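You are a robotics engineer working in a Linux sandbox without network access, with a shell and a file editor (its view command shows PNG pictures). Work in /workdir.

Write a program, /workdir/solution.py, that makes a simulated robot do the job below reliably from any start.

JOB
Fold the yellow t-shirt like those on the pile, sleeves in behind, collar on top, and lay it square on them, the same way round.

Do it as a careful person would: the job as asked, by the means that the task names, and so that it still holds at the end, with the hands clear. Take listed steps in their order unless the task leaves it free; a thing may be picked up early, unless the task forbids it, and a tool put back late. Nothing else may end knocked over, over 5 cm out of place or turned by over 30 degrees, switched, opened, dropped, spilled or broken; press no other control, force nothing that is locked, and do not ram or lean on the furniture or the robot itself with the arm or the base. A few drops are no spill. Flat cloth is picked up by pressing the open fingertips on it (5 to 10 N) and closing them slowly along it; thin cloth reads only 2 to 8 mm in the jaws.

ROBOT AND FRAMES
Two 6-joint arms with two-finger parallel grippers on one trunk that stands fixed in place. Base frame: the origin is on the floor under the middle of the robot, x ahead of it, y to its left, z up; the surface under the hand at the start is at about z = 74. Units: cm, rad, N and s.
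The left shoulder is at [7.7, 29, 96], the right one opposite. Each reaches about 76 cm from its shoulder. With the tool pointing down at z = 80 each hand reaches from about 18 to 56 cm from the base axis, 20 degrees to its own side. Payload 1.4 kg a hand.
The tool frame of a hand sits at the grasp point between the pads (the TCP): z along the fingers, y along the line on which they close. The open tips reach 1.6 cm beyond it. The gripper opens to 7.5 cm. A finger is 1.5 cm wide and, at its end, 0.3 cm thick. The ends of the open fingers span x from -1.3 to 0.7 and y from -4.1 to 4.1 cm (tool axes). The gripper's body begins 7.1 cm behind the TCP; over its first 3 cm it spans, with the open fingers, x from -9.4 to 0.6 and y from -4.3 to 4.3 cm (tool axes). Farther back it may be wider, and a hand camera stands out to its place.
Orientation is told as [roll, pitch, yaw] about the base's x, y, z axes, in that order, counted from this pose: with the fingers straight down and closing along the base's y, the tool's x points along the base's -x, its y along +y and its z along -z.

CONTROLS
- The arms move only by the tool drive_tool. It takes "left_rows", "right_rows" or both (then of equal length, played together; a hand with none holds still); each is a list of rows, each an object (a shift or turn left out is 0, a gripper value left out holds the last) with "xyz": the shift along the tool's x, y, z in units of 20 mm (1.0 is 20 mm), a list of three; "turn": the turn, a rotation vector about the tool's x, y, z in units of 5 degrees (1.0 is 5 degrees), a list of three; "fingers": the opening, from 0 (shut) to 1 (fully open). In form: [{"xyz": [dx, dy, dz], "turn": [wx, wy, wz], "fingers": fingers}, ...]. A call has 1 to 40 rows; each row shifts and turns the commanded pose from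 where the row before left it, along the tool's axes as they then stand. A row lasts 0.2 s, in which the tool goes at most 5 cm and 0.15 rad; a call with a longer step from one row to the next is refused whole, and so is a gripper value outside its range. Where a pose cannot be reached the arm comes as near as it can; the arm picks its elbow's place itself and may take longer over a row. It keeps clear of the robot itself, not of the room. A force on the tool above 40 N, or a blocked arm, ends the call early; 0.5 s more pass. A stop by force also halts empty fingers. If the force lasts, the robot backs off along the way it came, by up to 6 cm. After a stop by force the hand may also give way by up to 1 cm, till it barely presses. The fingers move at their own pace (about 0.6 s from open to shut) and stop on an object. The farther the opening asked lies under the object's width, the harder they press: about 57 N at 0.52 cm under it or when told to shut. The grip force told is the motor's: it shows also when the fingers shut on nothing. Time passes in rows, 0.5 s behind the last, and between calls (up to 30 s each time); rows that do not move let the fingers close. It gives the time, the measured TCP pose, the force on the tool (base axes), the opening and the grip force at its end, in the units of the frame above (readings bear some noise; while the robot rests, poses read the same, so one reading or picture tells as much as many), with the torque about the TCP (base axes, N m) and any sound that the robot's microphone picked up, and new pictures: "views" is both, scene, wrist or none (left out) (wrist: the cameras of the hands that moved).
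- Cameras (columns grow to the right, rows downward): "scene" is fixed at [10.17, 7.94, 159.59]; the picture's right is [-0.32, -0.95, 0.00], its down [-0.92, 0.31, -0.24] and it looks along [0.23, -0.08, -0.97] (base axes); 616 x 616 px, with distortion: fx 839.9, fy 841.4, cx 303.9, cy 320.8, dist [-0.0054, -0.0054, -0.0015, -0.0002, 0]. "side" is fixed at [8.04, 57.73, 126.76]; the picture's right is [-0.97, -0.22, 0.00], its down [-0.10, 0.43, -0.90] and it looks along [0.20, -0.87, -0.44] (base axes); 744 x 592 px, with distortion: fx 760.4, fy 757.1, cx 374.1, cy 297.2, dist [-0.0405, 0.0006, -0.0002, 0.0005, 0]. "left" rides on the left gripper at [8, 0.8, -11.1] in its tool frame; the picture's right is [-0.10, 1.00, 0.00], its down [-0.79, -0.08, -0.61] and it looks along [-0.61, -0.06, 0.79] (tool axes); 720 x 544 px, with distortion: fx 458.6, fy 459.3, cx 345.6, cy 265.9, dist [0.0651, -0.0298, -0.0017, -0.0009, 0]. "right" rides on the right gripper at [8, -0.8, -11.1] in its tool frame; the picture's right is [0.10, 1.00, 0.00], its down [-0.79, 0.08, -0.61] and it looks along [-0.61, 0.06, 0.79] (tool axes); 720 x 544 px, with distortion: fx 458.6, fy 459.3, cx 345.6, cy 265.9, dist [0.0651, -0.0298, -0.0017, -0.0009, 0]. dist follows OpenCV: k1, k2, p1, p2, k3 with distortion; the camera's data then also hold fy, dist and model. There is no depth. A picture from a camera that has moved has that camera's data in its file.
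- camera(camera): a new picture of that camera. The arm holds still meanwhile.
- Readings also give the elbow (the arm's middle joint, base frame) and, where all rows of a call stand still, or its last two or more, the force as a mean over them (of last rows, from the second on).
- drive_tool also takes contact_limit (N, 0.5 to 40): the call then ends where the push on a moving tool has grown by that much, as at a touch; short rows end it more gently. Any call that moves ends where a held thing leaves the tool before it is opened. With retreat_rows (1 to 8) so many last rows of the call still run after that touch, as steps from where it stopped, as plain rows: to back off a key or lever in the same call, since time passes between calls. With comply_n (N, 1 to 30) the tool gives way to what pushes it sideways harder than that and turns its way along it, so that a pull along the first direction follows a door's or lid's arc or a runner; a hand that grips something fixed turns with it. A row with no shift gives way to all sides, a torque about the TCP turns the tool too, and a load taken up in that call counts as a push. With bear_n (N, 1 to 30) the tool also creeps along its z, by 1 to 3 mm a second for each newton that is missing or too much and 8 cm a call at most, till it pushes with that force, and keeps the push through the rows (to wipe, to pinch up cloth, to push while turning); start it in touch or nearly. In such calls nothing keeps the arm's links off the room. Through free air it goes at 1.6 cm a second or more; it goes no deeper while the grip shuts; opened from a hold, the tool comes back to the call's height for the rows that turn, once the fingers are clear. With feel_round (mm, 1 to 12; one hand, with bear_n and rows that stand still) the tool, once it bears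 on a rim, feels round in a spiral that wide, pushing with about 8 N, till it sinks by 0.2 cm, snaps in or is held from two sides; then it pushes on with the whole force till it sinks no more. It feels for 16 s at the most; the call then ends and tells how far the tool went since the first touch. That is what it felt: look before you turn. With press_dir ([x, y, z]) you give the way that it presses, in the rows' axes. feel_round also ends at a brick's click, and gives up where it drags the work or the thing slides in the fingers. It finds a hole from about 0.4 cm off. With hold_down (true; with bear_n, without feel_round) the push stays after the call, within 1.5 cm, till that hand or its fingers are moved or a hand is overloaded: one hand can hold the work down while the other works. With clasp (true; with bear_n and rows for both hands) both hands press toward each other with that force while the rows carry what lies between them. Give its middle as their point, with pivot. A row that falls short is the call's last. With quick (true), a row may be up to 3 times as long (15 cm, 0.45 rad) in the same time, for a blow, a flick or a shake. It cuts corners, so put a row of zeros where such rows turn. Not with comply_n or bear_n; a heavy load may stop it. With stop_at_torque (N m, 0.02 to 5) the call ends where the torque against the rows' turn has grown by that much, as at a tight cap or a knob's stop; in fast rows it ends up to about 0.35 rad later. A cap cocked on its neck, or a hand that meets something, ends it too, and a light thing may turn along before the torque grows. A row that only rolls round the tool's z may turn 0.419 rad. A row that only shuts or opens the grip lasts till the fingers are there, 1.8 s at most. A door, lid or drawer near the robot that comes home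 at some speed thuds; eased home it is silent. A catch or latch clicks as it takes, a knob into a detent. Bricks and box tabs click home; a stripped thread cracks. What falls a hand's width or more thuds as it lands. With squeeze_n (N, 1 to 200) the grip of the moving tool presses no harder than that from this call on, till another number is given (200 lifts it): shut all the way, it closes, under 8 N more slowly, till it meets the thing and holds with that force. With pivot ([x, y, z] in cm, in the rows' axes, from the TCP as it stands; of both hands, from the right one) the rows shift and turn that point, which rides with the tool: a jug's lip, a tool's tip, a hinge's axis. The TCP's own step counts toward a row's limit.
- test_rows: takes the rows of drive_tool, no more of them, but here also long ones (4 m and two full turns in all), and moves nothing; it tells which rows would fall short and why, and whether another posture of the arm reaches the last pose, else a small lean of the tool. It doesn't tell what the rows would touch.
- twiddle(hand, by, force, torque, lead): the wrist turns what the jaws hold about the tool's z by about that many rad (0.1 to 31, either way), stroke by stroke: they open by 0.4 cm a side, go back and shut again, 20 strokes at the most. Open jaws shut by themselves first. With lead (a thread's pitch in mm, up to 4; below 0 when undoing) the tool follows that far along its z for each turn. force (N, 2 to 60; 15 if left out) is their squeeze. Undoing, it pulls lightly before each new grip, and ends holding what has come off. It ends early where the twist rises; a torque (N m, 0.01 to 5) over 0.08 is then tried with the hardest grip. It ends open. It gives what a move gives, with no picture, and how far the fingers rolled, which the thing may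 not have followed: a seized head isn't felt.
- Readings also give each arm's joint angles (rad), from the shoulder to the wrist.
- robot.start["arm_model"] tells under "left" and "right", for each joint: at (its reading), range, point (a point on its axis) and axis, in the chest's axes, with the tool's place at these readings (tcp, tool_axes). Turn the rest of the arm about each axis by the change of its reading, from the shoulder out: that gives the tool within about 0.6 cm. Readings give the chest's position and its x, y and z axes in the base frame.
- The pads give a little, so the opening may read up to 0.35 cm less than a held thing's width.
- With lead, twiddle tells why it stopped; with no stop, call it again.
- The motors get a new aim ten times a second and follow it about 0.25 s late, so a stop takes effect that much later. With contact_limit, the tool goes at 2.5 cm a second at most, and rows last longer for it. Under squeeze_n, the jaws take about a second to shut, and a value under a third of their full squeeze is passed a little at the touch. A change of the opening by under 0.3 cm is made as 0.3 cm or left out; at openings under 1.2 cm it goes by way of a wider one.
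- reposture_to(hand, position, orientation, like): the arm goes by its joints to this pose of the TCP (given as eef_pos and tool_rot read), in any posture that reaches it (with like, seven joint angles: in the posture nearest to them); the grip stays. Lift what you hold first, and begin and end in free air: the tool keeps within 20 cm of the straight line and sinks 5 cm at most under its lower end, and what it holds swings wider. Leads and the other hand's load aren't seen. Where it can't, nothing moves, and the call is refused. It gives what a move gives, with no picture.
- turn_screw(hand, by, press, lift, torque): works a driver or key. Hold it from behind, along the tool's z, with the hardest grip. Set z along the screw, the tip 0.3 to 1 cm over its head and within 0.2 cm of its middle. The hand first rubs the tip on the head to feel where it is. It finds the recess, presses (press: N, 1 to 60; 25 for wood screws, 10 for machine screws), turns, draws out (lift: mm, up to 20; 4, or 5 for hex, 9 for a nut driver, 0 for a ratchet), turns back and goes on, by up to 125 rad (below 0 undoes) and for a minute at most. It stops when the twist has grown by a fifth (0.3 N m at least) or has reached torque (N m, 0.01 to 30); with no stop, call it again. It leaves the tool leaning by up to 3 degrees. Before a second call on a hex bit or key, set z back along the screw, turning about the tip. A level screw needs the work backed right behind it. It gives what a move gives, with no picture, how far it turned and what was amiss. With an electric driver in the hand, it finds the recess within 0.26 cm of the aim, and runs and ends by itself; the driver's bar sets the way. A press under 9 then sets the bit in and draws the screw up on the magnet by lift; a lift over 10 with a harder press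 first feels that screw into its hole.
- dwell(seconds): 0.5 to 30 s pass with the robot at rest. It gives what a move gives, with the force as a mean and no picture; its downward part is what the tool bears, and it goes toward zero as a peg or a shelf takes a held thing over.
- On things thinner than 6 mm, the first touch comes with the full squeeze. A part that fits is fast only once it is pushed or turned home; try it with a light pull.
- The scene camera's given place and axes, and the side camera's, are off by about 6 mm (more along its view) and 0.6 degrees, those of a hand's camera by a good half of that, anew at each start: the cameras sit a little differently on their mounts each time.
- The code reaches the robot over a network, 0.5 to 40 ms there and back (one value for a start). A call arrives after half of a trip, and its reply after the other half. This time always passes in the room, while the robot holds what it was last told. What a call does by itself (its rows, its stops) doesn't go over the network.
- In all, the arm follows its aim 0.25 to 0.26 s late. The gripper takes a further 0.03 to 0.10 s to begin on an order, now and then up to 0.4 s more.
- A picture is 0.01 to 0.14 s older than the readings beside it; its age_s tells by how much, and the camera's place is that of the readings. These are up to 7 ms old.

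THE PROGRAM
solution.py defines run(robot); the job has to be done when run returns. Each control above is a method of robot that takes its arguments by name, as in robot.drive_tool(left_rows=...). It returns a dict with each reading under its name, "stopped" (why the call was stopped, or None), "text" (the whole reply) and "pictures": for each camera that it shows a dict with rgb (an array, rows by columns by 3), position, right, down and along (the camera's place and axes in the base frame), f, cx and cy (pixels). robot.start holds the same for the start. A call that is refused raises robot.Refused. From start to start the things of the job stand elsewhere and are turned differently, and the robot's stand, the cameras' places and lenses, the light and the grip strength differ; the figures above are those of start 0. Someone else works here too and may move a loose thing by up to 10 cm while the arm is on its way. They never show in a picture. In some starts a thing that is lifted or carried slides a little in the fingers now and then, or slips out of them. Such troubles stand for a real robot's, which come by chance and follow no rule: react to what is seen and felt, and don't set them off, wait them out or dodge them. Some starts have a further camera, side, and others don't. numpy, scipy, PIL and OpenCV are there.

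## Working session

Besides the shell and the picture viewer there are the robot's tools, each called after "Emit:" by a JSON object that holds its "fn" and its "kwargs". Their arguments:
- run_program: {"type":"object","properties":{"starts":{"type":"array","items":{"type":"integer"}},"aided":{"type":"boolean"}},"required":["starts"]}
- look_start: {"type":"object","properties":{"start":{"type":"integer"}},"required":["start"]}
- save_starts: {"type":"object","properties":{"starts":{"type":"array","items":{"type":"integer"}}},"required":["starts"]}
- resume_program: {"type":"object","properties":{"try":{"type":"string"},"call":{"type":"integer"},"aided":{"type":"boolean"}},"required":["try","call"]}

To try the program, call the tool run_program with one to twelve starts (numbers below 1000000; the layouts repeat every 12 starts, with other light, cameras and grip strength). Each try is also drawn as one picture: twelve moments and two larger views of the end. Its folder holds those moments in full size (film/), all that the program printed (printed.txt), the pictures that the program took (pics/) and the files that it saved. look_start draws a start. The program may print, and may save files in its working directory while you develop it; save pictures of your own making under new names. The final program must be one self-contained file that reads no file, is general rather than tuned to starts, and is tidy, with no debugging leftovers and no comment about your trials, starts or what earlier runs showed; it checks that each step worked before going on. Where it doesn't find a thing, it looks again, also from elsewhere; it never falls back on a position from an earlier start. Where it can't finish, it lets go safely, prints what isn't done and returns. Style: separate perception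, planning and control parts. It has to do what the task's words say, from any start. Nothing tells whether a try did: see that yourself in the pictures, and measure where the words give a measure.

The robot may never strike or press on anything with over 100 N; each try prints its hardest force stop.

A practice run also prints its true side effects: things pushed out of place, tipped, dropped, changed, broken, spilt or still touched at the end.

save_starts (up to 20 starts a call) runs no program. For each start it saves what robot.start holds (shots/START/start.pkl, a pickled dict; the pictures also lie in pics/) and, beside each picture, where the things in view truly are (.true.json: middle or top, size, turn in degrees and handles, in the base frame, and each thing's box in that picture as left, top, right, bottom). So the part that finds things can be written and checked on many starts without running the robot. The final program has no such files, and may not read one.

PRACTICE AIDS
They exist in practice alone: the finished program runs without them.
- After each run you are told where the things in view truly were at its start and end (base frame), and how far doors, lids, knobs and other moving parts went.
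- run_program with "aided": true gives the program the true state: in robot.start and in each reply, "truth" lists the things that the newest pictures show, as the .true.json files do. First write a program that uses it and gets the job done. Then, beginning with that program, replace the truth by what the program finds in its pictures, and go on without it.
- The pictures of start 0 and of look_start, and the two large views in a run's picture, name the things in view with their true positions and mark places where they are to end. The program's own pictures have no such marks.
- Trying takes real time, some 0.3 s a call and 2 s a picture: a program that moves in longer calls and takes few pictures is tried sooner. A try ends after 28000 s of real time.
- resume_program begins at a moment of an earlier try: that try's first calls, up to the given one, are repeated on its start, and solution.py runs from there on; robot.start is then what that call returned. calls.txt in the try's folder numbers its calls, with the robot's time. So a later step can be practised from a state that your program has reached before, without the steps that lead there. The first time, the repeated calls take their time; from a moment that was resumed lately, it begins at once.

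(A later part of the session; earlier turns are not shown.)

```bash
cd /workdir && wc -l src/* && cat src/a_geometry.py src/d_motion.py
```

```text
   280 src/a_geometry.py
   182 src/b_cameras.py
   133 src/c1_scene.py
   176 src/c2_shirt.py
    91 src/c3_pile.py
   230 src/d_motion.py
   340 src/e_tasks.py
   132 src/f_control.py
   295 src/g_skills.py
   241 src/h_job.py
  2100 total
import math
import re
from collections import Counter
from contextlib import suppress
from dataclasses import dataclass, replace
from itertools import takewhile

import cv2
import numpy as np
from scipy import ndimage, optimize
from scipy.spatial import cKDTree
from scipy.spatial.distance import cdist
from scipy.spatial.transform import Rotation

cv2.setNumThreads(1)

# ======================================================================================
# Geometry (base frame, cm and rad)
# ======================================================================================

HANDS = ("left", "right")
OTHER = {"left": "right", "right": "left"}
SIDE = {"left": 1.0, "right": -1.0}
UP = np.array([0.0, 0.0, 1.0])
FINGERS_DOWN = np.diag([-1.0, 1.0, -1.0])
JAW = 7.5          # widest opening
TABLE_Z = 74.0
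TRAVEL = 13.0      # at this height the fingertips pass over all that lies on the table
NEAREST = 23.5     # low hands have to stay this far ahead of the robot


class Trouble(Exception):
    """A step did not work; the caller looks again and tries anew."""


class NoWay(Trouble):
    """A move cannot be made safely; nothing has moved."""


class Missed(Trouble):
    """A pinch took no hold; the shirt lies as it lay."""


def unit(v):
    v = np.asarray(v, float)
    return v / np.maximum(np.linalg.norm(v, axis=-1, keepdims=True), 1e-9)


def length(v):
    return np.linalg.norm(v, axis=-1)


def wrap(angle):
    return (angle + np.pi) % (2 * np.pi) - np.pi


def heading(v):
    v = np.asarray(v)
    return np.arctan2(v[..., 1], v[..., 0])


def direction(angle):
    return np.stack([np.cos(angle), np.sin(angle)], -1)


def left_of(v):
    v = np.asarray(v)
    return np.stack([-v[..., 1], v[..., 0]], -1)


def above(xy, height):
    """Points at a height over the table."""
    xy = np.asarray(xy, float)[..., :2]
    return np.concatenate([xy, np.broadcast_to(TABLE_Z + np.asarray(height), xy.shape[:-1])[..., None]], -1)


def box_distance(beyond):
    """The distance from a box, of points that lie so far beyond its faces along each axis."""
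    return length(np.maximum(beyond, 0)) + np.minimum(beyond.max(-1), 0)


def rotation(vector):
    vector = np.asarray(vector, float)
    return Rotation.from_rotvec(vector.reshape(-1, 3)).as_matrix().reshape(vector.shape + (3,))


def rotation_vector(matrix):
    return Rotation.from_matrix(matrix).as_rotvec()


def tool_axes(yaw, lean):
    """Fingers down, turned by yaw, then leaned so that they point toward the level vector lean."""
    yaw, lean = np.asarray(yaw, float), np.asarray(lean, float)
    tilt = np.stack([lean[..., 1], -lean[..., 0], np.zeros(lean.shape[:-1])], -1)
    return rotation(tilt) @ rotation(yaw[..., None] * UP) @ FINGERS_DOWN


def fingertip(axes):
    """From the TCP to the tip: the part of the fingers' ends that first touches the table, a corner where they lean."""
    return 1.6 * axes[..., 2] - (0.3 + 0.8 * np.clip(2.5 * axes[..., 2:, 0], -1, 1)) * axes[..., 0]


def yaw_and_lean(axes):
    """The inverse of tool_axes."""
    fingers = axes[:, 2]
    lean = unit(fingers[:2]) * math.acos(np.clip(-fingers[2], -1, 1))
    upright = rotation([-lean[1], lean[0], 0.0]) @ axes
    return math.atan2(-upright[1, 0], -upright[0, 0]), lean


@dataclass
class Frame:
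    """An origin and a heading on the table (or stacks of them): points lie so far ahead, so far to the left."""
    origin: np.ndarray
    turn: float

    @property
    def axis(self):
        return direction(self.turn)

    def to_table(self, points):
        points = np.asarray(points, float)
        return self.origin + points[..., :1] * self.axis + points[..., 1:2] * left_of(self.axis)

    def to_local(self, points):
        return (np.asarray(points)[..., :2] - self.origin) @ np.array([self.axis, left_of(self.axis)]).T

    def toward(self, other, part):
        return Frame(self.origin + part * (other.origin - self.origin), self.turn + part * wrap(other.turn - self.turn))


class ArmModel:
    """Closed-form kinematics of one arm, and its shape as a set of balls. All methods take stacks of poses."""

    HINGES = 2, 1, 1, 1, 0, 2        # each joint turns about this axis of its link
    # link (1 upper arm, 2 forearm, 3 wrist, 6 tool), centre in that link's axes, radius
    BALLS = np.array([
        [1, 0.0, 0.0, 17.0, 4.0], [2, 0.0, 0.0, 0.0, 5.1], [2, -4.0, 0.2, 8.1, 4.2], [2, 0.2, 0.8, 15.6, 3.8],
        [3, 3.5, 0.0, -1.0, 3.5], [3, -10.5, 0.0, 8.4, 2.8], [3, -10.5, 0.2, 13.5, 2.0], [3, -11.0, -1.0, 2.5, 2.2],
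        [3, -5.0, 0.0, 7.5, 2.0], [3, 0.2, 0.9, 7.5, 1.5],
        [6, -3.5, 0.0, -11.5, 3.5], [6, -1.5, 3.0, -8.6, 2.0], [6, -1.5, -3.0, -8.6, 2.0],
        [6, -8.5, 4.0, -7.8, 2.0], [6, -8.5, -3.5, -7.8, 2.0], [6, 8.2, 0.0, -13.0, 1.7], [6, 3.0, 0.0, -14.0, 1.5],
        [6, -3.0, 3.5, -3.8, 1.8], [6, -3.0, -3.5, -3.8, 1.8], [6, 0.0, 3.0, 0.0, 1.2], [6, 0.0, -3.0, 0.0, 1.2]])
    RADII = BALLS[:, 4]
    BODY = slice(1, 17)      # from the elbow on, without the fingers
    HAND = slice(4, None)
    FINGERS = slice(17, None)

    def __init__(self, start, hand):
        model = start["arm_model"][hand]
        chest = np.array(start["chest position"])
        point, axis, at = np.array(model["point"]) + chest, np.array(model["axis"]), model["at"]
        forearm = point[4] - point[3]
        wrist = point[5] + axis[5] * ((point[6] - point[5]) @ axis[5])
        crank = at[1] + at[3] - math.atan2(length(forearm[:2]), forearm[2])
        limits = np.delete(np.array(model["range"]), 2, 0).T - [0, 0, crank, -crank, np.pi / 2, 0]
        self.range = np.sort(limits * [-SIDE[hand], 1, 1, 1, -SIDE[hand], -SIDE[hand]], 0)
        self.base = np.r_[point[0, :2], point[1, 2]]
        self.links = np.zeros((6, 3))        # from each joint to the next, and on to the TCP
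        self.links[0, 0] = length(point[1, :2] - point[0, :2])
        self.links[1:4, 2] = length(point[3] - point[1]), length(forearm), length(wrist - point[4])
        self.links[5] = np.array(model["tool_axes"]) @ (np.array(model["tcp"]) + chest - wrist)
        self.errors = np.zeros(6)            # true joint angles less those read
        self.offset = np.zeros(3)            # true place less that which these angles give

    def bearing(self, point):
        return heading(np.asarray(point)[..., :2] - self.base[:2])

    def distance(self, point):
        return length(np.asarray(point)[..., :2] - self.base[:2])

    def solve(self, tip, axes):
        """Joint angles for fingertips at tip, and the reach to spare in cm."""
        upper, fore, neck = self.links[1:4, 2]
        fingers = axes[..., 2]
        wrist = tip - fingertip(axes) - axes @ self.links[5]
        bearing = self.bearing(wrist)
        out = np.stack([np.cos(bearing), np.sin(bearing), 0 * bearing], -1)
        pitch = np.arctan2((fingers * out).sum(-1), fingers[..., 2]) % (2 * np.pi)
        radius = self.distance(wrist) - self.links[0, 0] - neck * np.sin(pitch)
        rise = wrist[..., 2] - self.base[2] - neck * np.cos(pitch)
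        span = np.hypot(radius, rise)
        bend = np.arccos(np.clip((span ** 2 - upper ** 2 - fore ** 2) / (2 * upper * fore), -1, 1))
        shoulder = np.arctan2(radius, rise) - np.arctan2(fore * np.sin(bend), upper + fore * np.cos(bend))
        hinge = np.cos(pitch)[..., None] * out - np.sin(pitch)[..., None] * UP
        roll = np.arctan2((axes[..., 0] * np.cross(fingers, hinge)).sum(-1), (axes[..., 0] * hinge).sum(-1))
        swing = np.arcsin(np.clip((fingers * np.cross(out, UP)).sum(-1), -1, 1))
        return np.stack([bearing, shoulder, bend, pitch - shoulder - bend, swing, roll], -1), upper + fore - span

    def spare_at(self, bend):
        """The reach to spare with the elbow bent so."""
        upper, fore = self.links[1:3, 2]
        return upper + fore - np.sqrt(upper ** 2 + fore ** 2 + 2 * upper * fore * np.cos(np.maximum(bend, 0)))

    def drawn_in(self, tip, axes):
        """The nearest tip at which the elbow stays bent: a straight one can snap through."""
        return tip - np.r_[direction(self.bearing(tip)), 0] * np.clip(1.4 - self.solve(tip, axes)[1], 0, 2.5)

    def frames(self, joints):
        """Origin and axes of each link, and last of the tool."""
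        origin, axes, frames = self.base, np.broadcast_to(np.eye(3), joints.shape[:-1] + (3, 3)), []
        for hinge, link, angle in zip(self.HINGES, self.links, np.moveaxis(joints, -1, 0)):
            i, j, sin, cos = (hinge + 1) % 3, (hinge + 2) % 3, np.sin(angle)[..., None], np.cos(angle)[..., None]
            axes = axes.copy()
            axes[..., i], axes[..., j] = cos * axes[..., i] + sin * axes[..., j], cos * axes[..., j] - sin * axes[..., i]
            frames.append((origin, axes))
            origin = origin + axes @ link
        return frames + [(origin, axes)]

    def balls(self, joints):
        return np.concatenate([origin[..., None, :] + self.BALLS[self.BALLS[:, 0] == i, 1:4] @ np.swapaxes(axes, -1, -2)
                               for i, (origin, axes) in enumerate(self.frames(joints))], -2)

    def joint_room(self, joints):
        return np.minimum(joints - self.range[0], self.range[1] - joints).min(-1)

    def twists(self, tip, axes):
        """For each joint, the tool's turn and the tip's shift as that joint turns by one rad (one pose)."""
        frames = self.frames(self.solve(tip, axes)[0])
        return np.array([np.r_[link[:, hinge], np.cross(link[:, hinge], tip - origin)]
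                         for hinge, (origin, link) in zip(self.HINGES, frames)])


class Grid:
    """Square cells on the table; the first index runs along x, the second along y."""

    def __init__(self, low, high, step):
        self.low, self.step = np.asarray(low, float)[:2], step
        self.shape = tuple(np.round((np.asarray(high)[:2] - self.low) / step).astype(int))

    @classmethod
    def around(cls, centre, radius, step):
        return cls(np.asarray(centre)[:2] - radius, np.asarray(centre)[:2] + radius, step)

    def points(self):
        return self.place(np.moveaxis(np.indices(self.shape), 0, -1))

    def place(self, cells):
        return self.low + self.step * np.asarray(cells)

    def cells(self, points):
        return (np.asarray(points)[..., :2] - self.low) / self.step

    def read(self, layer, points):
        cells = np.clip(np.round(self.cells(points)).astype(int), 0, np.array(self.shape) - 1)
        return layer[cells[..., 0], cells[..., 1]]

    def sample(self, layer, points):
        """Like read, but between the cells too."""
        cells = self.cells(points)
        values = ndimage.map_coordinates(layer, cells.reshape(-1, 2).T, order=1, mode="nearest", output=float)
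        return values.reshape(cells.shape[:-1])

    def fill(self, polygon):
        corners = np.round(self.cells(polygon)[:, ::-1] * 16).astype(np.int32)
        return cv2.fillPoly(np.zeros(self.shape, np.uint8), [corners], 1, shift=4) > 0

    def hull(self, points):
        return self.fill(cv2.convexHull(points.astype(np.float32))[:, 0])

    def outline(self, mask):
        """The outer edge of the mask's largest part, counter-clockwise."""
        contours = cv2.findContours(mask.astype(np.uint8), cv2.RETR_EXTERNAL, cv2.CHAIN_APPROX_NONE)[0]
        return self.place(max(contours, key=cv2.contourArea)[:, 0, ::-1])

    def depth(self, mask):
        """Distance from the mask's edge: positive inside, negative outside."""
        inside, outside = (cv2.distanceTransform(part.astype(np.uint8), cv2.DIST_L2, 5) for part in (mask, ~mask))
        return (np.clip(inside - 0.5, 0, 1e4) - np.clip(outside - 0.5, 0, 1e4)) * self.step

    def grow(self, mask, by):
        return self.depth(mask) > -by

    def area(self, mask):
        return mask.sum() * self.step ** 2


def largest_part(mask):
    labels, count = ndimage.label(mask)
    return labels == 1 + np.bincount(labels.ravel())[1:].argmax() if count else mask


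# ======================================================================================
# Planning: arm motions
# ======================================================================================

@dataclass
class Goal:
    """Where the fingertips are to go. The tool's axes are given, or left to the planner."""
    tip: np.ndarray
    axes: np.ndarray = None
    yaw: float = None        # yaw and lean are wished for, where axes is not given
    lean: np.ndarray = None
    fingers: float = None


@dataclass
class Pinch:
    """A hold on the cloth's edge: one finger stands on the cloth at place, the other sweeps the edge toward it."""
    place: np.ndarray
    outward: np.ndarray
    opening: float = 3.8
    height: float = 0.3
    strictness: float = 10.0     # the cost of closing askew to outward
    twist: float = 0.0           # how far the wrist will have to turn while it holds
    floor: float = 0.0           # the height of what the cloth lies on
    scoop: float = 0.0           # the outer finger is lowered by this tilt, to reach the table beside a stack

    @property
    def middle(self):
        return self.place + self.outward * self.opening / 2


class MotionPlanner:
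    """Chooses the tool's orientation along given fingertip paths, clear of joint stops, robot and room."""

    PLINTH = np.array([16.6, 44.0, 88.0])     # front, side and top of the beam that bears the arms
    NODE_SPACING = 6.0
    ROW_TURN = 0.135
    POSTURES = np.radians(np.array([(yaw, out, across) for yaw in range(-105, 106, 15)
                                    for out in range(-36, 101, 8) for across in (-28, -14, 0, 14, 28)], float))

    PINCHES = np.radians(np.array([(side + skew, lean) for side in (-90, 90) for skew in range(-60, 61, 10)
                                   for lean in range(-60, 61, 6)], float))
    CAMERA = np.array([8.0, 0.0, -12.7])      # from the fingertips, in tool axes
    SIGHT = np.array([-0.37, 0.0, 0.93])      # through the middle of the picture's free half

    def __init__(self, arms, room):
        self.arms, self.room = arms, room
        steps = (self.POSTURES[:, None] - self.POSTURES[None]).astype(np.float32)
        self.change = (steps ** 2).sum(-1)
        self.caution = 0.0       # cm added to the margins, where the robot refuses a path

    def strain(self, hand, joints, spare, reserve):
        """How far (about cm) an arm comes too near its joints' stops and its full reach."""
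        gaps = 20 * (self.arms[hand].joint_room(joints) - 0.07), spare - reserve
        return sum(np.maximum(self.caution - gap, 0) for gap in gaps)

    def violation(self, hand, tip, axes, reserve=1.6):
        """How far (about cm) poses go beyond what is safe; 0 where they are fine.

        The robot judges its own limits by the joints as read; the room meets the arm where it truly is."""
        arm, radius = self.arms[hand], ArmModel.RADII[ArmModel.HAND]
        joints, spare = arm.solve(tip - arm.offset, axes)
        spare = np.minimum(spare, arm.spare_at(joints[..., 2] - arm.errors[2]))
        balls = arm.balls(joints - arm.errors)[..., ArmModel.HAND, :]
        body = arm.balls(joints)[..., ArmModel.BODY, :] + arm.offset
        beyond = np.abs(balls) - self.PLINTH
        beyond[..., 0] = balls[..., 0] - self.PLINTH[0]
        plinth = box_distance(beyond) - radius
        column, other_column = (np.hypot(self.arms[each].distance(balls), np.maximum(balls[..., 2] - 108, 0)) - radius
                                for each in (hand, OTHER[hand]))
        pole = length(balls[..., :2]) - radius
        ground = body[..., 2] - ArmModel.RADII[ArmModel.BODY] - self.room.height(body)
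        gaps = plinth.min(-1) - 2.0, column.min(-1) - 10.0, other_column.min(-1) - 8.0, pole.min(-1) - 8.0
        return (self.strain(hand, joints - arm.errors, spare, reserve) + np.maximum(2.0 - ground.min(-1), 0)
                + sum(np.maximum(self.caution - gap, 0) for gap in gaps) + 3 * np.maximum(1.0 - self.room.off_pile(tip), 0))

    def crowding(self, balls, other_balls):
        """Like violation, for the gap between the arms, for every pair of poses; a wide gap is liked best."""
        radii, gap = ArmModel.RADII + 1.3 * (ArmModel.BALLS[:, 0] < 6), np.inf
        for mine, others in zip(balls, other_balls):
            gaps = cdist(mine.reshape(-1, 3), others.reshape(-1, 3)).reshape(mine.shape[:-1] + (-1, len(radii)))
            gap = np.minimum(gap, (gaps - radii - radii[:, None, None]).min((-1, -3)) - self.caution)
        return np.maximum(3.5 - gap, 0) + 0.004 * np.clip(9.5 - gap, 0, 6) ** 2

    def balls(self, hand, tip, axes):
        """The arm's balls: first where they truly are, then where the robot takes them to be."""
        arm = self.arms[hand]
        joints = arm.solve(tip - arm.offset, axes)[0]
        return np.array([arm.balls(joints) + arm.offset, arm.balls(joints - arm.errors)])

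    def posture_of(self, hand, tip, axes):
        bearing = self.arms[hand].bearing(tip)
        yaw, lean = yaw_and_lean(axes)
        return np.array([wrap(yaw - bearing), lean @ direction(bearing), lean @ left_of(direction(bearing))])

    def axes_of(self, hand, tip, postures):
        bearing = self.arms[hand].bearing(tip)
        out = direction(bearing)
        return tool_axes(bearing + postures[..., 0], postures[..., 1:2] * out + postures[..., 2:3] * left_of(out))

    def viewpoint(self, hand, target, distance, posture, other_pose):
        """A safe pose, near that posture, from which the hand's camera sees target beside the fingers."""
        axes = self.axes_of(hand, target, self.POSTURES)
        stretch = np.array([0.8, 1.0, 1.25, 1.55])[:, None]
        tips = target - axes @ self.CAMERA - distance * stretch[..., None] * (axes @ self.SIGHT)
        axes = np.broadcast_to(axes, tips.shape + (3,))
        cost = ((self.POSTURES - posture) ** 2 @ [0.4, 1, 1] + 2 * (stretch - 1) ** 2
                + 5 * np.maximum(TABLE_Z + TRAVEL - tips[..., 2], 0)
                + 5 * self.violation(hand, tips, axes)
                + 5 * self.crowding(self.balls(hand, tips, axes), self.balls(OTHER[hand], *other_pose))[..., 0])
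        best = np.unravel_index(cost.argmin(), cost.shape)
        return Goal(tips[best], axes[best], fingers=1.0)

    def pinch_postures(self, hand, pinch):
        """Axes with both fingertips level, and how awkward each is."""
        turn, lean = self.PINCHES.T
        yaw = turn + heading(pinch.outward)
        roll = wrap(yaw - self.arms[hand].bearing(pinch.middle))
        cost = (0.04 * roll ** 2 + 0.04 * (roll + pinch.twist) ** 2 + 4 * np.maximum(np.abs(roll + pinch.twist) - 1.8, 0) ** 2
                + lean ** 2 + pinch.strictness * np.cos(turn) ** 2)
        tilt = rotation(np.c_[direction(yaw), 0 * yaw] * pinch.scoop * np.sign(turn)[:, None])
        return tilt @ tool_axes(yaw, lean[:, None] * direction(yaw)), cost

    def pinch_options(self, hand, pinch):
        """The best axes for a pinch, their cost and their balls."""
        tip = above(pinch.middle, pinch.height)
        axes, cost = self.pinch_postures(hand, pinch)
        balls = self.balls(hand, tip, axes)
        fingers = self.room.off_pile(balls[0, :, ArmModel.FINGERS]) - ArmModel.RADII[ArmModel.FINGERS]
        cost += 5 * (self.violation(hand, tip, axes, reserve=2.8) + np.maximum(1.0 - fingers.min(-1), 0))
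        order = cost.argsort()[:80]
        return axes[order], cost[order], balls[:, order]

    def pinch_axes(self, pinches):
        """Tool axes for pinches (hand: Pinch) that are made together, and the cost of that choice."""
        options = {hand: self.pinch_options(hand, pinch) for hand, pinch in pinches.items()}
        if len(options) == 1:
            (hand, (axes, cost, _)), = options.items()
            return {hand: axes[0]}, cost[0]
        (left, left_cost, left_balls), (right, right_cost, right_balls) = (options[hand] for hand in HANDS)
        cost = left_cost[:, None] + right_cost + 5 * self.crowding(left_balls, right_balls)
        i, j = np.unravel_index(cost.argmin(), cost.shape)
        return {"left": left[i], "right": right[j]}, cost[i, j]

    def orient(self, hand, nodes, other_balls):
        """Axes for each node, by dynamic programming over a grid of postures."""
        options, back, total = [], [], np.zeros(1)
        for i, node in enumerate(nodes):
            if node.axes is None:
                postures = self.POSTURES
                axes = self.axes_of(hand, node.tip, postures)
                cost = postures ** 2 @ [0.05, 0.25, 0.5]
                if node.yaw is not None:
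                    cost += 0.8 * wrap(postures[:, 0] + self.arms[hand].bearing(node.tip) - node.yaw) ** 2
                if node.lean is not None:
                    cost += 2.0 * ((axes[:, :2, 2] - unit(node.lean) * math.sin(length(node.lean))) ** 2).sum(-1)
                alone = self.violation(hand, node.tip, axes)
                cost += 5 * alone
                if other_balls is not None:
                    near = alone < alone.min() + 1.0
                    cost[near] += 5 * self.crowding(self.balls(hand, node.tip, axes[near]), other_balls[:, i])[:, 0]
                    cost[~near] += 50
            else:
                postures, axes, cost = self.posture_of(hand, node.tip, node.axes)[None], node.axes[None], 0.0
            if options:
                before = options[-1][0]
                change = self.change if len(before) == len(postures) > 1 else \
                    ((postures[:, None] - before[None]) ** 2).sum(-1)
                through = 4 * change + total.astype(np.float32)
                back.append(through.argmin(1))
                total = through.min(1) + cost
            options.append((postures, axes))
        picks = [int(total.argmin())]
        for step in reversed(back):
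            picks.append(step[picks[-1]])
        return np.array([axes[pick] for (_, axes), pick in zip(options, reversed(picks))])

    def worst(self, paths):
        """The worst violation along both arms' paths (hand: tips, axes), which run in step."""
        crowding = np.diagonal(self.crowding(*(self.balls(hand, *paths[hand]) for hand in HANDS)))
        violation = crowding + sum(self.violation(hand, *paths[hand]) for hand in HANDS)
        easing = violation <= np.minimum.accumulate(violation) + 0.05      # the way out of a tight spot
        return violation[~easing].max(initial=violation[-1])

    def plan(self, poses, goals, speed):
        """Tracks from poses (hand: tip, axes) through goals (hand: list of Goal), both hands in step.

        A track holds a tip, axes and fingers for each row. Returns the tracks and the worst violation."""
        nodes, ends = {hand: [Goal(*poses[hand])] for hand in goals}, []
        for leg in zip(*goals.values()):
            count = max(length(goal.tip - nodes[hand][-1].tip) for hand, goal in zip(goals, leg))
            count = max(1, math.ceil(count / (self.NODE_SPACING - self.caution)))
            for hand, goal in zip(goals, leg):
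                last = nodes[hand][-1]
                steady = last.axes is not None and goal.axes is not None and np.abs(last.axes - goal.axes).max() < 0.1
                nodes[hand] += [Goal(last.tip + (goal.tip - last.tip) * i / count, goal.axes if steady else None,
                                     goal.yaw, goal.lean) for i in range(1, count)] + [goal]
            ends.append(len(nodes[hand]) - 1)

        def still(count):
            return {hand: [np.repeat(part[None], count, 0) for part in poses[hand]] for hand in HANDS if hand not in goals}

        paths = still(ends[-1] + 1)
        for hand in list(goals) * len(goals):
            if hand not in paths or self.worst(paths) > 0.05:
                other = self.balls(OTHER[hand], *paths[OTHER[hand]]) if OTHER[hand] in paths else None
                paths[hand] = np.array([node.tip for node in nodes[hand]], float), self.orient(hand, nodes[hand], other)
        tracks = self.timed({hand: paths[hand] for hand in goals}, goals, ends, speed)
        rows = {hand: [np.array(part) for part in zip(poses[hand], *(row[:2] for row in track))]
                for hand, track in tracks.items()}
        return tracks, self.worst({**still(len(tracks[hand]) + 1), **rows})

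    def timed(self, paths, goals, ends, speed):
        """Cuts paths into rows of at most speed cm, with a row's end at each goal."""
        turns = {hand: rotation_vector(np.swapaxes(axes[:-1], 1, 2) @ axes[1:]) for hand, (_, axes) in paths.items()}
        spans = np.max([np.maximum(length(np.diff(tips, axis=0)) / speed, length(turns[hand]) / self.ROW_TURN)
                        for hand, (tips, _) in paths.items()], 0)
        clock = np.r_[0, np.cumsum(spans + 1e-6)]
        tracks = {hand: [] for hand in paths}
        for leg, (first, last) in enumerate(zip([0] + ends, ends)):
            moments = np.linspace(clock[first], clock[last], math.ceil(clock[last] - clock[first]) + 1)[1:]
            for place in np.interp(moments, clock, np.arange(len(clock))):
                node = min(int(place), last - 1)
                part = place - node
                for hand, (tips, axes) in paths.items():
                    tracks[hand].append((tips[node] * (1 - part) + tips[node + 1] * part,
                                         axes[node] @ rotation(turns[hand][node] * part), goals[hand][leg].fingers))
        return tracks
```

```bash
cd /workdir && cat src/e_tasks.py
```

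```text
# ======================================================================================
# Planning: where to take the shirt
# ======================================================================================

FLAP_LINE = 8.3      # the shirt's sides are folded in this far from its middle
NARROWEST_GAP = 9.6  # between two hands that pinch side by side
AWKWARD = 5.0        # pinches that cost more are not tried


def tip_pinch(top, toward):
    """A pinch of the cloth's farthest point that way."""
    tip = top.outline[(top.outline @ toward).argmax()]
    outward = unit(tip - top.points[length(top.points - tip) < 3.5].mean(0))
    return Pinch(tip - 3.2 * outward, outward, 4.2, 1.0, strictness=3.0)


def edge_at(top, point, outward):
    """Where a line through point leaves the cloth."""
    line = point + np.arange(-5, 5, 0.1)[:, None] * outward
    inside = top.grid.sample(top.depth, line) > 0
    return line[np.flatnonzero(inside)[-1]] if inside.any() else point


def corner_near(top, point, outward):
    """The point of the outline near that one which stands out farthest."""
    away = length(top.outline - point)
    near = away < max(5.0, away.min() + 1)
    return top.outline[near][(top.outline[near] @ outward - 0.15 * away[near]).argmax()]


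@dataclass
class Spot:
    """A place to pinch on an edge or at a corner, in the frame of the shirt; the pinch takes in so deep a bite."""
    point: tuple
    outward: tuple
    find: callable = edge_at
    bite: float = 2.2
    strictness: float = 3.0

    def on(self, side):
        return replace(self, point=np.multiply(self.point, (1, side)), outward=unit(self.outward) * (1, side))

    def pair(self):
        return self.on(1), self.on(-1)

    @property
    def held(self):
        return self.point - self.bite * self.outward

    def pinch(self, top, place, **options):
        """The pinch on the cloth as it is seen; place tells where points of the shirt lie on the table."""
        outward = unit(place(self.point - 0.5 * self.outward) - place(self.point - 1.5 * self.outward))
        edge = self.find(top, place(self.point), outward)
        return Pinch(edge - self.bite * outward, outward, self.bite + 1.3, strictness=self.strictness, **options)


SHOULDER = Spot((14.6, 12.5), (0.87, 0.49), strictness=2.0)
HEM_CORNER = Spot(Shirt.HEM, (-1, 1), corner_near)
CUFF_CORNER = Spot(Shirt.CUFF, (0.16, 1), corner_near)
SLEEVE = Spot((6.0, 21.0), (0, 1), corner_near, 2.2, 6.0)
SIDE_AT_HEM = Spot((-13.0, 14.1), (0, 1), edge_at, 2.0, 6.0)
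STRIP_SHOULDER = Spot((16.9, 7.2), (0.9, 0.44), edge_at, 3.0, 6.0)
PACKET_SIDE = Spot((-7.0, 9.0), (0, 1), edge_at, 3.1, 6.0)


@dataclass
class Grasp:
    """Pinches (hand: Pinch) that are made together."""
    pinches: dict
    cost: float = 0.0

    @property
    def gap(self):
        return length(self.pinches["left"].place - self.pinches["right"].place) if len(self.pinches) > 1 else 0.0

    @property
    def frame(self):
        """From between the hands, headed so that the left one is on the left."""
        places = [self.pinches[hand].place for hand in HANDS if hand in self.pinches]
        return Frame(np.mean(places, 0), wrap(heading(places[0] - places[-1]) - np.pi / 2))


def cheapest(options):
    return min(options, key=lambda option: option.cost, default=Grasp({}, np.inf))


@dataclass
class Hang:
    """A way to hang the shirt by two spots, the left hand's first. The spots are told with the shirt face up."""
    name: str
    spots: tuple
    detour: float        # the more lays have to follow it, the greater
    slack: float = 0.0   # so much cloth is left bunched at the hands, to keep the far end within reach
    drag: float = 1.0    # so far the cloth is drawn over the table, which smooths it

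    @property
    def width(self):
        return length(self.spots[0].held - self.spots[1].held)

    def laid(self, points):
        """Where points of the shirt come to lie along the lane."""
        left, right = (spot.held for spot in self.spots)
        frame = Frame((left + right) / 2, heading(left - right) - np.pi / 2)
        return frame.to_local(points) * (np.sign(frame.to_local((0, 0))[0]), 1) - (self.slack, 0)

    def lay(self):
        cover = np.maximum(self.laid(Shirt.EDGE[::4]), (-2 if self.slack else -np.inf, -np.inf))
        depth = cover[:, 0].max()
        following = [(0, [SHOULDER]), (4, [HEM_CORNER])] if self.detour else [(0, [SLEEVE, SIDE_AT_HEM, STRIP_SHOULDER, PACKET_SIDE])]
        sequels = [(cost, [[(*self.laid(spot.point - 0.5 * spot.outward), heading(self.laid(spot.point) - self.laid(spot.held)))
                            for spot in each.pair()] for each in spots]) for cost, spots in following]
        path = np.array([(depth + self.drag, depth + 5), (depth + self.drag + 4, depth + 3), (3, 4), (0, 0)]) + (0, self.slack)
        path[-1] = 0, 1.2 + self.slack / 4
        return Lay(self.name, tuple(path), cover, sequels, self.width + 7)


# Hung by the shoulders with its front toward the robot, the shirt is laid face down, ready for folding.
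# The other hangs bring the shoulders to where they can be taken that way round.
SHOULDER_HANG = Hang("shoulders", SHOULDER.pair(), 0.0, drag=3.5)
OTHER_HANGS = [Hang("hem", HEM_CORNER.pair(), 2.0, 7.0)] + [
    Hang("side", (spot.on(side), CUFF_CORNER.on(side))[::order], detour)
    for spot, detour in ((HEM_CORNER, 3.5), (SIDE_AT_HEM, 4.5)) for side in (1, -1) for order in (1, -1)]


class Grasps:
    """Chooses pinches and the hands that make them."""

    def __init__(self, planner):
        self.planner = planner

    def rated(self, pinches, end_turn=None):
        """With end_turn, the pair of hands will turn to that heading while they hold."""
        grasp = Grasp(pinches)
        if end_turn is not None:
            twist = wrap(end_turn - grasp.frame.turn)
            grasp.pinches = {hand: replace(pinch, twist=twist) for hand, pinch in pinches.items()}
        grasp.cost = self.planner.pinch_axes(grasp.pinches)[1]
        return grasp

    def either_hand(self, pinch):
        return cheapest([self.rated({hand: pinch}) for hand in HANDS])

    def either_way(self, pinches, end_turn=None):
        return cheapest([self.rated(dict(zip(HANDS, pinches[::order])), end_turn) for order in (1, -1)])

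    def tip(self, top, away_from, hand_costs):
        """One hand at a point of the bundle that lies far from that place."""
        pinches = [tip_pinch(top, toward) for toward in direction(np.radians(np.arange(0, 360, 30)))]
        pinches.sort(key=lambda pinch: -length(pinch.place - away_from))
        options = []
        for pinch in pinches:
            shortfall = length(pinches[0].place - away_from) - length(pinch.place - away_from)
            for hand in HANDS:
                options.append(self.rated({hand: pinch}))
                options[-1].cost += hand_costs[hand] + 0.5 * shortfall
            if cheapest(options).cost < 2.0 + min(hand_costs.values()):
                break
        return cheapest(options)

    def ends(self, top, axis):
        return self.either_way([tip_pinch(top, -axis), tip_pinch(top, axis)], 0.0)

    def packet_sides(self, top, packet, hem, deeper, end_turn):
        """Both sides of the packet, a little behind the collar. Where the upper half overhangs, the bite is the deeper."""
        spots = dict(zip(HANDS, replace(PACKET_SIDE, point=packet.size / 2 - (5.5, 0)).pair()))
        edges = {hand: edge_at(top, packet.to_table(spot.point), SIDE[hand] * left_of(packet.axis)) for hand, spot in spots.items()}
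        overhang = np.array([SIDE[hand] * hem.to_local(edges[hand])[1] - hem.width / 2 for hand in HANDS])
        extra = 1.2 * np.clip(overhang, 0, 2) + [deeper[hand] for hand in HANDS]
        room = length(edges["left"] - edges["right"]) - 2 * PACKET_SIDE.bite - NARROWEST_GAP
        extra = np.minimum(extra * min(1.0, room / (extra.sum() + 1e-6)), 2.6)
        log("  overhang", overhang, "extra", extra)  # DEV
        return self.rated({hand: replace(spots[hand], bite=PACKET_SIDE.bite + more).pinch(top, packet.to_table, height=1.0, scoop=0.25)
                           for hand, more in zip(HANDS, extra)}, end_turn)

    def apex(self, top, axis):
        """The corner that hung lowest between two hands, and the nearer end of the edge that they held."""
        apex = tip_pinch(top, axis)
        options = [self.either_way([apex, tip_pinch(top, side * left_of(axis) - 0.4 * axis)], 0.0) for side in (1, -1)]
        return min(options, key=lambda grasp: grasp.cost + 0.4 * abs(grasp.gap - 24))

    def hangs(self, top, layout, yoke):
        """Each way to hang the shirt by spots that lie open, with its grasp."""
        for hang, known in [(SHOULDER_HANG, yoke)] + [(hang, layout) for hang in OTHER_HANGS]:
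            spots = [spot.on(known.face) for spot in hang.spots] if known else []
            if spots and all(known.exposed(spot.point) for spot in spots):
                grasp = self.rated({hand: spot.pinch(top, known.place) for hand, spot in zip(HANDS, spots)}, 0.0)
                log("  option", hang.name, round(grasp.cost, 1), round(np.degrees(grasp.frame.turn)), round(grasp.gap / hang.width, 2))  # DEV
                if grasp.cost < AWKWARD and abs(grasp.frame.turn) < 2.1 and 0.72 < grasp.gap / hang.width < 1.25:
                    yield hang, grasp


# ======================================================================================
# Planning: where to lay the shirt
# ======================================================================================

@dataclass
class Lay:
    """A way to lay hanging cloth down along a lane, drawing it toward the lane's origin."""
    name: str
    path: tuple          # of the hands: so far ahead, so high
    cover: np.ndarray    # points round where the cloth comes to lie
    sequels: list        # what may follow: a cost, and pairs of pinches (so far ahead, so far left, closing along that heading)
    widest: float = 0.0  # so far the hands may draw apart
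    turns: tuple = tuple(range(-60, 61, 10))


def rectangle(near, far, half_width):
    return resample(np.array([(near, half_width), (far, half_width), (far, -half_width), (near, -half_width)]), 28)


BY_ONE_TIP = Lay("tip", ((44, 46), (3, 4), (0, 1.5)), rectangle(-3, 42, 10),
                 [(0, [((-1, 0, 0), (39, 0, 0))]), (0, [((39, 0, 0), (-1, 0, 0))])], turns=tuple(range(-90, 91, 10)))
BY_BOTH_ENDS = Lay("ends", ((30, 36), (34, 29), (3, 4), (0, 1.2)), rectangle(-3, 28, 26),
                   [(0, [((24, 12, 0.6), (24, -12, -0.6))])], 50.0)
BY_APEX = Lay("apex", ((38, 43), (42, 40), (3, 4), (0, 1.2)), rectangle(-3, 38, 20),
              [(0, [((31, 12, 0.6), (31, -12, -0.6))])], 50.0)


class Sites:
    """Finds places where the shirt lies on bare table and the hands reach what they take next."""

    RADII = np.arange(12.0, 92.0, 2.0)
    CLOSINGS = np.radians(np.arange(0, 180, 15))
    HEIGHTS = np.arange(1.0, 54.0, 4.0)

    def __init__(self, planner):
        self.planner, self.room = planner, planner.room
        arm = planner.arms["left"]
        places = arm.base[:2] + self.RADII[:, None] * [1, 0]

        def least(tips, axes, cost, reserve=2.5):
            return (cost + 5 * planner.strain("left", *arm.solve(tips[..., None, :], axes), reserve)).min(-1)

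        self.pinch_costs = np.array([least(above(places, 0.5), *planner.pinch_postures("left", Pinch(places[0], outward, 0)))
                                     for outward in direction(self.CLOSINGS)])
        leans = np.radians(np.arange(-30, 95, 5))
        axes = tool_axes(0 * leans, leans[:, None] * [1, 0])
        self.carry_costs = np.array([least(above(places, height), axes, 0.15 * leans ** 2, 1.5) for height in self.HEIGHTS])

    def reach_cost(self, hand, places, height=0.5, closing=None):
        """The cost of having a hand there, or of a pinch there that closes along that heading."""
        arm = self.planner.arms[hand]
        if closing is None:
            table, row = self.carry_costs, np.full(places.shape[:-1], np.abs(self.HEIGHTS - height).argmin())
        else:
            table, row = self.pinch_costs, np.round((closing - arm.bearing(places)) / self.CLOSINGS[1]) % len(self.CLOSINGS)
        column = np.interp(arm.distance(places), self.RADII, np.arange(len(self.RADII)))
        return (ndimage.map_coordinates(table, [row, column], order=1) + 2 * np.maximum(NEAREST + 1 - places[..., 0], 0)
                + 0.7 * np.maximum(26 - self.planner.arms[OTHER[hand]].distance(places), 0))

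    def crowding_cost(self, places):
        """Grows as one hand comes near the line along which the other arm reaches out."""
        aside = np.inf
        for hand in HANDS:
            ray, line = direction(self.planner.arms[hand].bearing(places[hand])), places[OTHER[hand]] - places[hand]
            across, beyond = -SIDE[hand] * (line * left_of(ray)).sum(-1), (line * ray).sum(-1)
            aside = np.minimum(aside, across + np.maximum(beyond, 0) / 2)
        return np.interp(aside, (-20, 2, 8, 18, 24), (20, 6, 1.8, 0.4, 0))

    def pair_cost(self, lanes, pair):
        """The cost of the left and the right hand's pinches in each lane."""
        places = {hand: lanes.to_table([pinch])[:, 0] for hand, pinch in zip(HANDS, pair)}
        return self.crowding_cost(places) + sum(self.reach_cost(hand, places[hand], closing=lanes.turn[:, 0] + pinch[2])
                                                for hand, pinch in zip(HANDS, pair))

    def cover_cost(self, lanes, cover):
        points = lanes.to_table(np.vstack([cover, (cover[::4] + cover.mean(0)) / 2]))
        return (0.07 * np.maximum(2.0 - self.room.clearance(points), 0) ** 2
                + 0.5 * np.maximum(3.0 - self.room.off_pile(above(points, 0)), 0) ** 2).sum(-1)

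    def lane(self, lay, hands, gap):
        """The best lane for that lay, and its cost."""
        origins = Grid((24, -30), (52, 50), 1.5).points().reshape(-1, 1, 2)
        lanes = Frame(np.tile(origins, (len(lay.turns), 1, 1)), np.repeat(np.radians(lay.turns), len(origins))[:, None])
        cost = (self.cover_cost(lanes, lay.cover) + 0.3 * lanes.turn[:, 0] ** 2
                + np.min([extra + sum(self.pair_cost(lanes, pair) for pair in pairs) for extra, pairs in lay.sequels], 0))
        for ahead, height in lay.path[:-2] + lay.path[-1:]:
            places = {hand: lanes.to_table([(ahead, SIDE[hand] * gap / 2)])[:, 0] for hand in hands}
            cost += sum(self.reach_cost(hand, places[hand], height) for hand in hands)
            if len(hands) > 1:
                cost += 0.5 * self.crowding_cost(places)
        best = cost.argmin()
        return Frame(lanes.origin[best, 0], lanes.turn[best, 0]), cost[best]


# ======================================================================================
# Planning: the folds
# ======================================================================================

@dataclass
class Flap:
    """A part of the shirt's side that one hand folds in, drifting so far toward the collar to spare the cloth a pull."""
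    spot: Spot
    line: float      # the fold passes the pinch so far from the shirt's middle
    drift: float

    @classmethod
    def due(cls, top, body):
        """The flaps that are to be folded next: first those at the hem, then the sleeves."""
        cloth, hems, sleeves = body.to_local(top.points), [], []
        for side in (1, -1):
            beyond = cloth[side * cloth[:, 1] > FLAP_LINE + 3.2]
            hem, sleeve = beyond[beyond[:, 0] < -12], beyond[beyond[:, 0] > -2]
            if len(hem) * top.grid.step ** 2 > 5:
                hems.append(cls(SIDE_AT_HEM.on(side), FLAP_LINE + 1.2, 1.7))
            if len(sleeve) * top.grid.step ** 2 > 10:
                sleeves.append(cls(replace(SLEEVE.on(side), point=sleeve[(side * sleeve[:, 1]).argmax()]), FLAP_LINE - 1.0, 1.0))
        return hems or sleeves

    def path(self, body, pinch):
        """A low arch over the line of the fold."""
        start = body.to_local(pinch.place)
        across = max(2 * (abs(start[1]) - self.line) - 1.0, 3.0)
        peak = 2.6 + 0.3 * across
        way = start + np.outer((0.17, 0.5, 0.87, 1), (self.drift, -np.sign(start[1]) * across))
        return above(body.to_table(way), (0.55 * peak, peak, 0.65 * peak + 0.3, 2.0))


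# Paths of two hands along a lane: so far ahead, so high, and a third figure for the hands' attitude.

HEM_DRAW = 6.7       # about so far the hem follows as the shoulders are lifted
SHOULDER_LIFT = (0, 4, 0.0), (-1, 9, 0.1), (-2.5, 13, 0.2)


def halving_path(end):
    """Takes the lifted shoulders over, to end so far ahead; the third figure is how far they have turned over."""
    return (end - 19, 14, 0.4), (end - 12, 14.5, 0.5), (end - 6, 11.5, 0.7), (end - 2, 6.5, 0.9), (end, 2.8, 1.0)


def raising_path(height):
    """Peels a packet off the table; the third figure pitches the fingers along with it."""
    return (0, 6, 0.2), (-2, 11, 0.5), (-5, height, 0.8)


def lowering_path(drop, base):
    """Sets a packet's fold, which hangs so far under the hands, on its base and lays the packet forward."""
    arc = [(drop * math.cos(angle), base + 0.5 + (drop - 1) * math.sin(angle), pitch) for angle, pitch in ((1.2, 0.7), (0.85, 0.5))]
    return [(0, base + drop - 0.5, 0.8), *arc, (0.88 * drop, base + 7, 0.3), (drop, base + 2.5, 0.0)]
```

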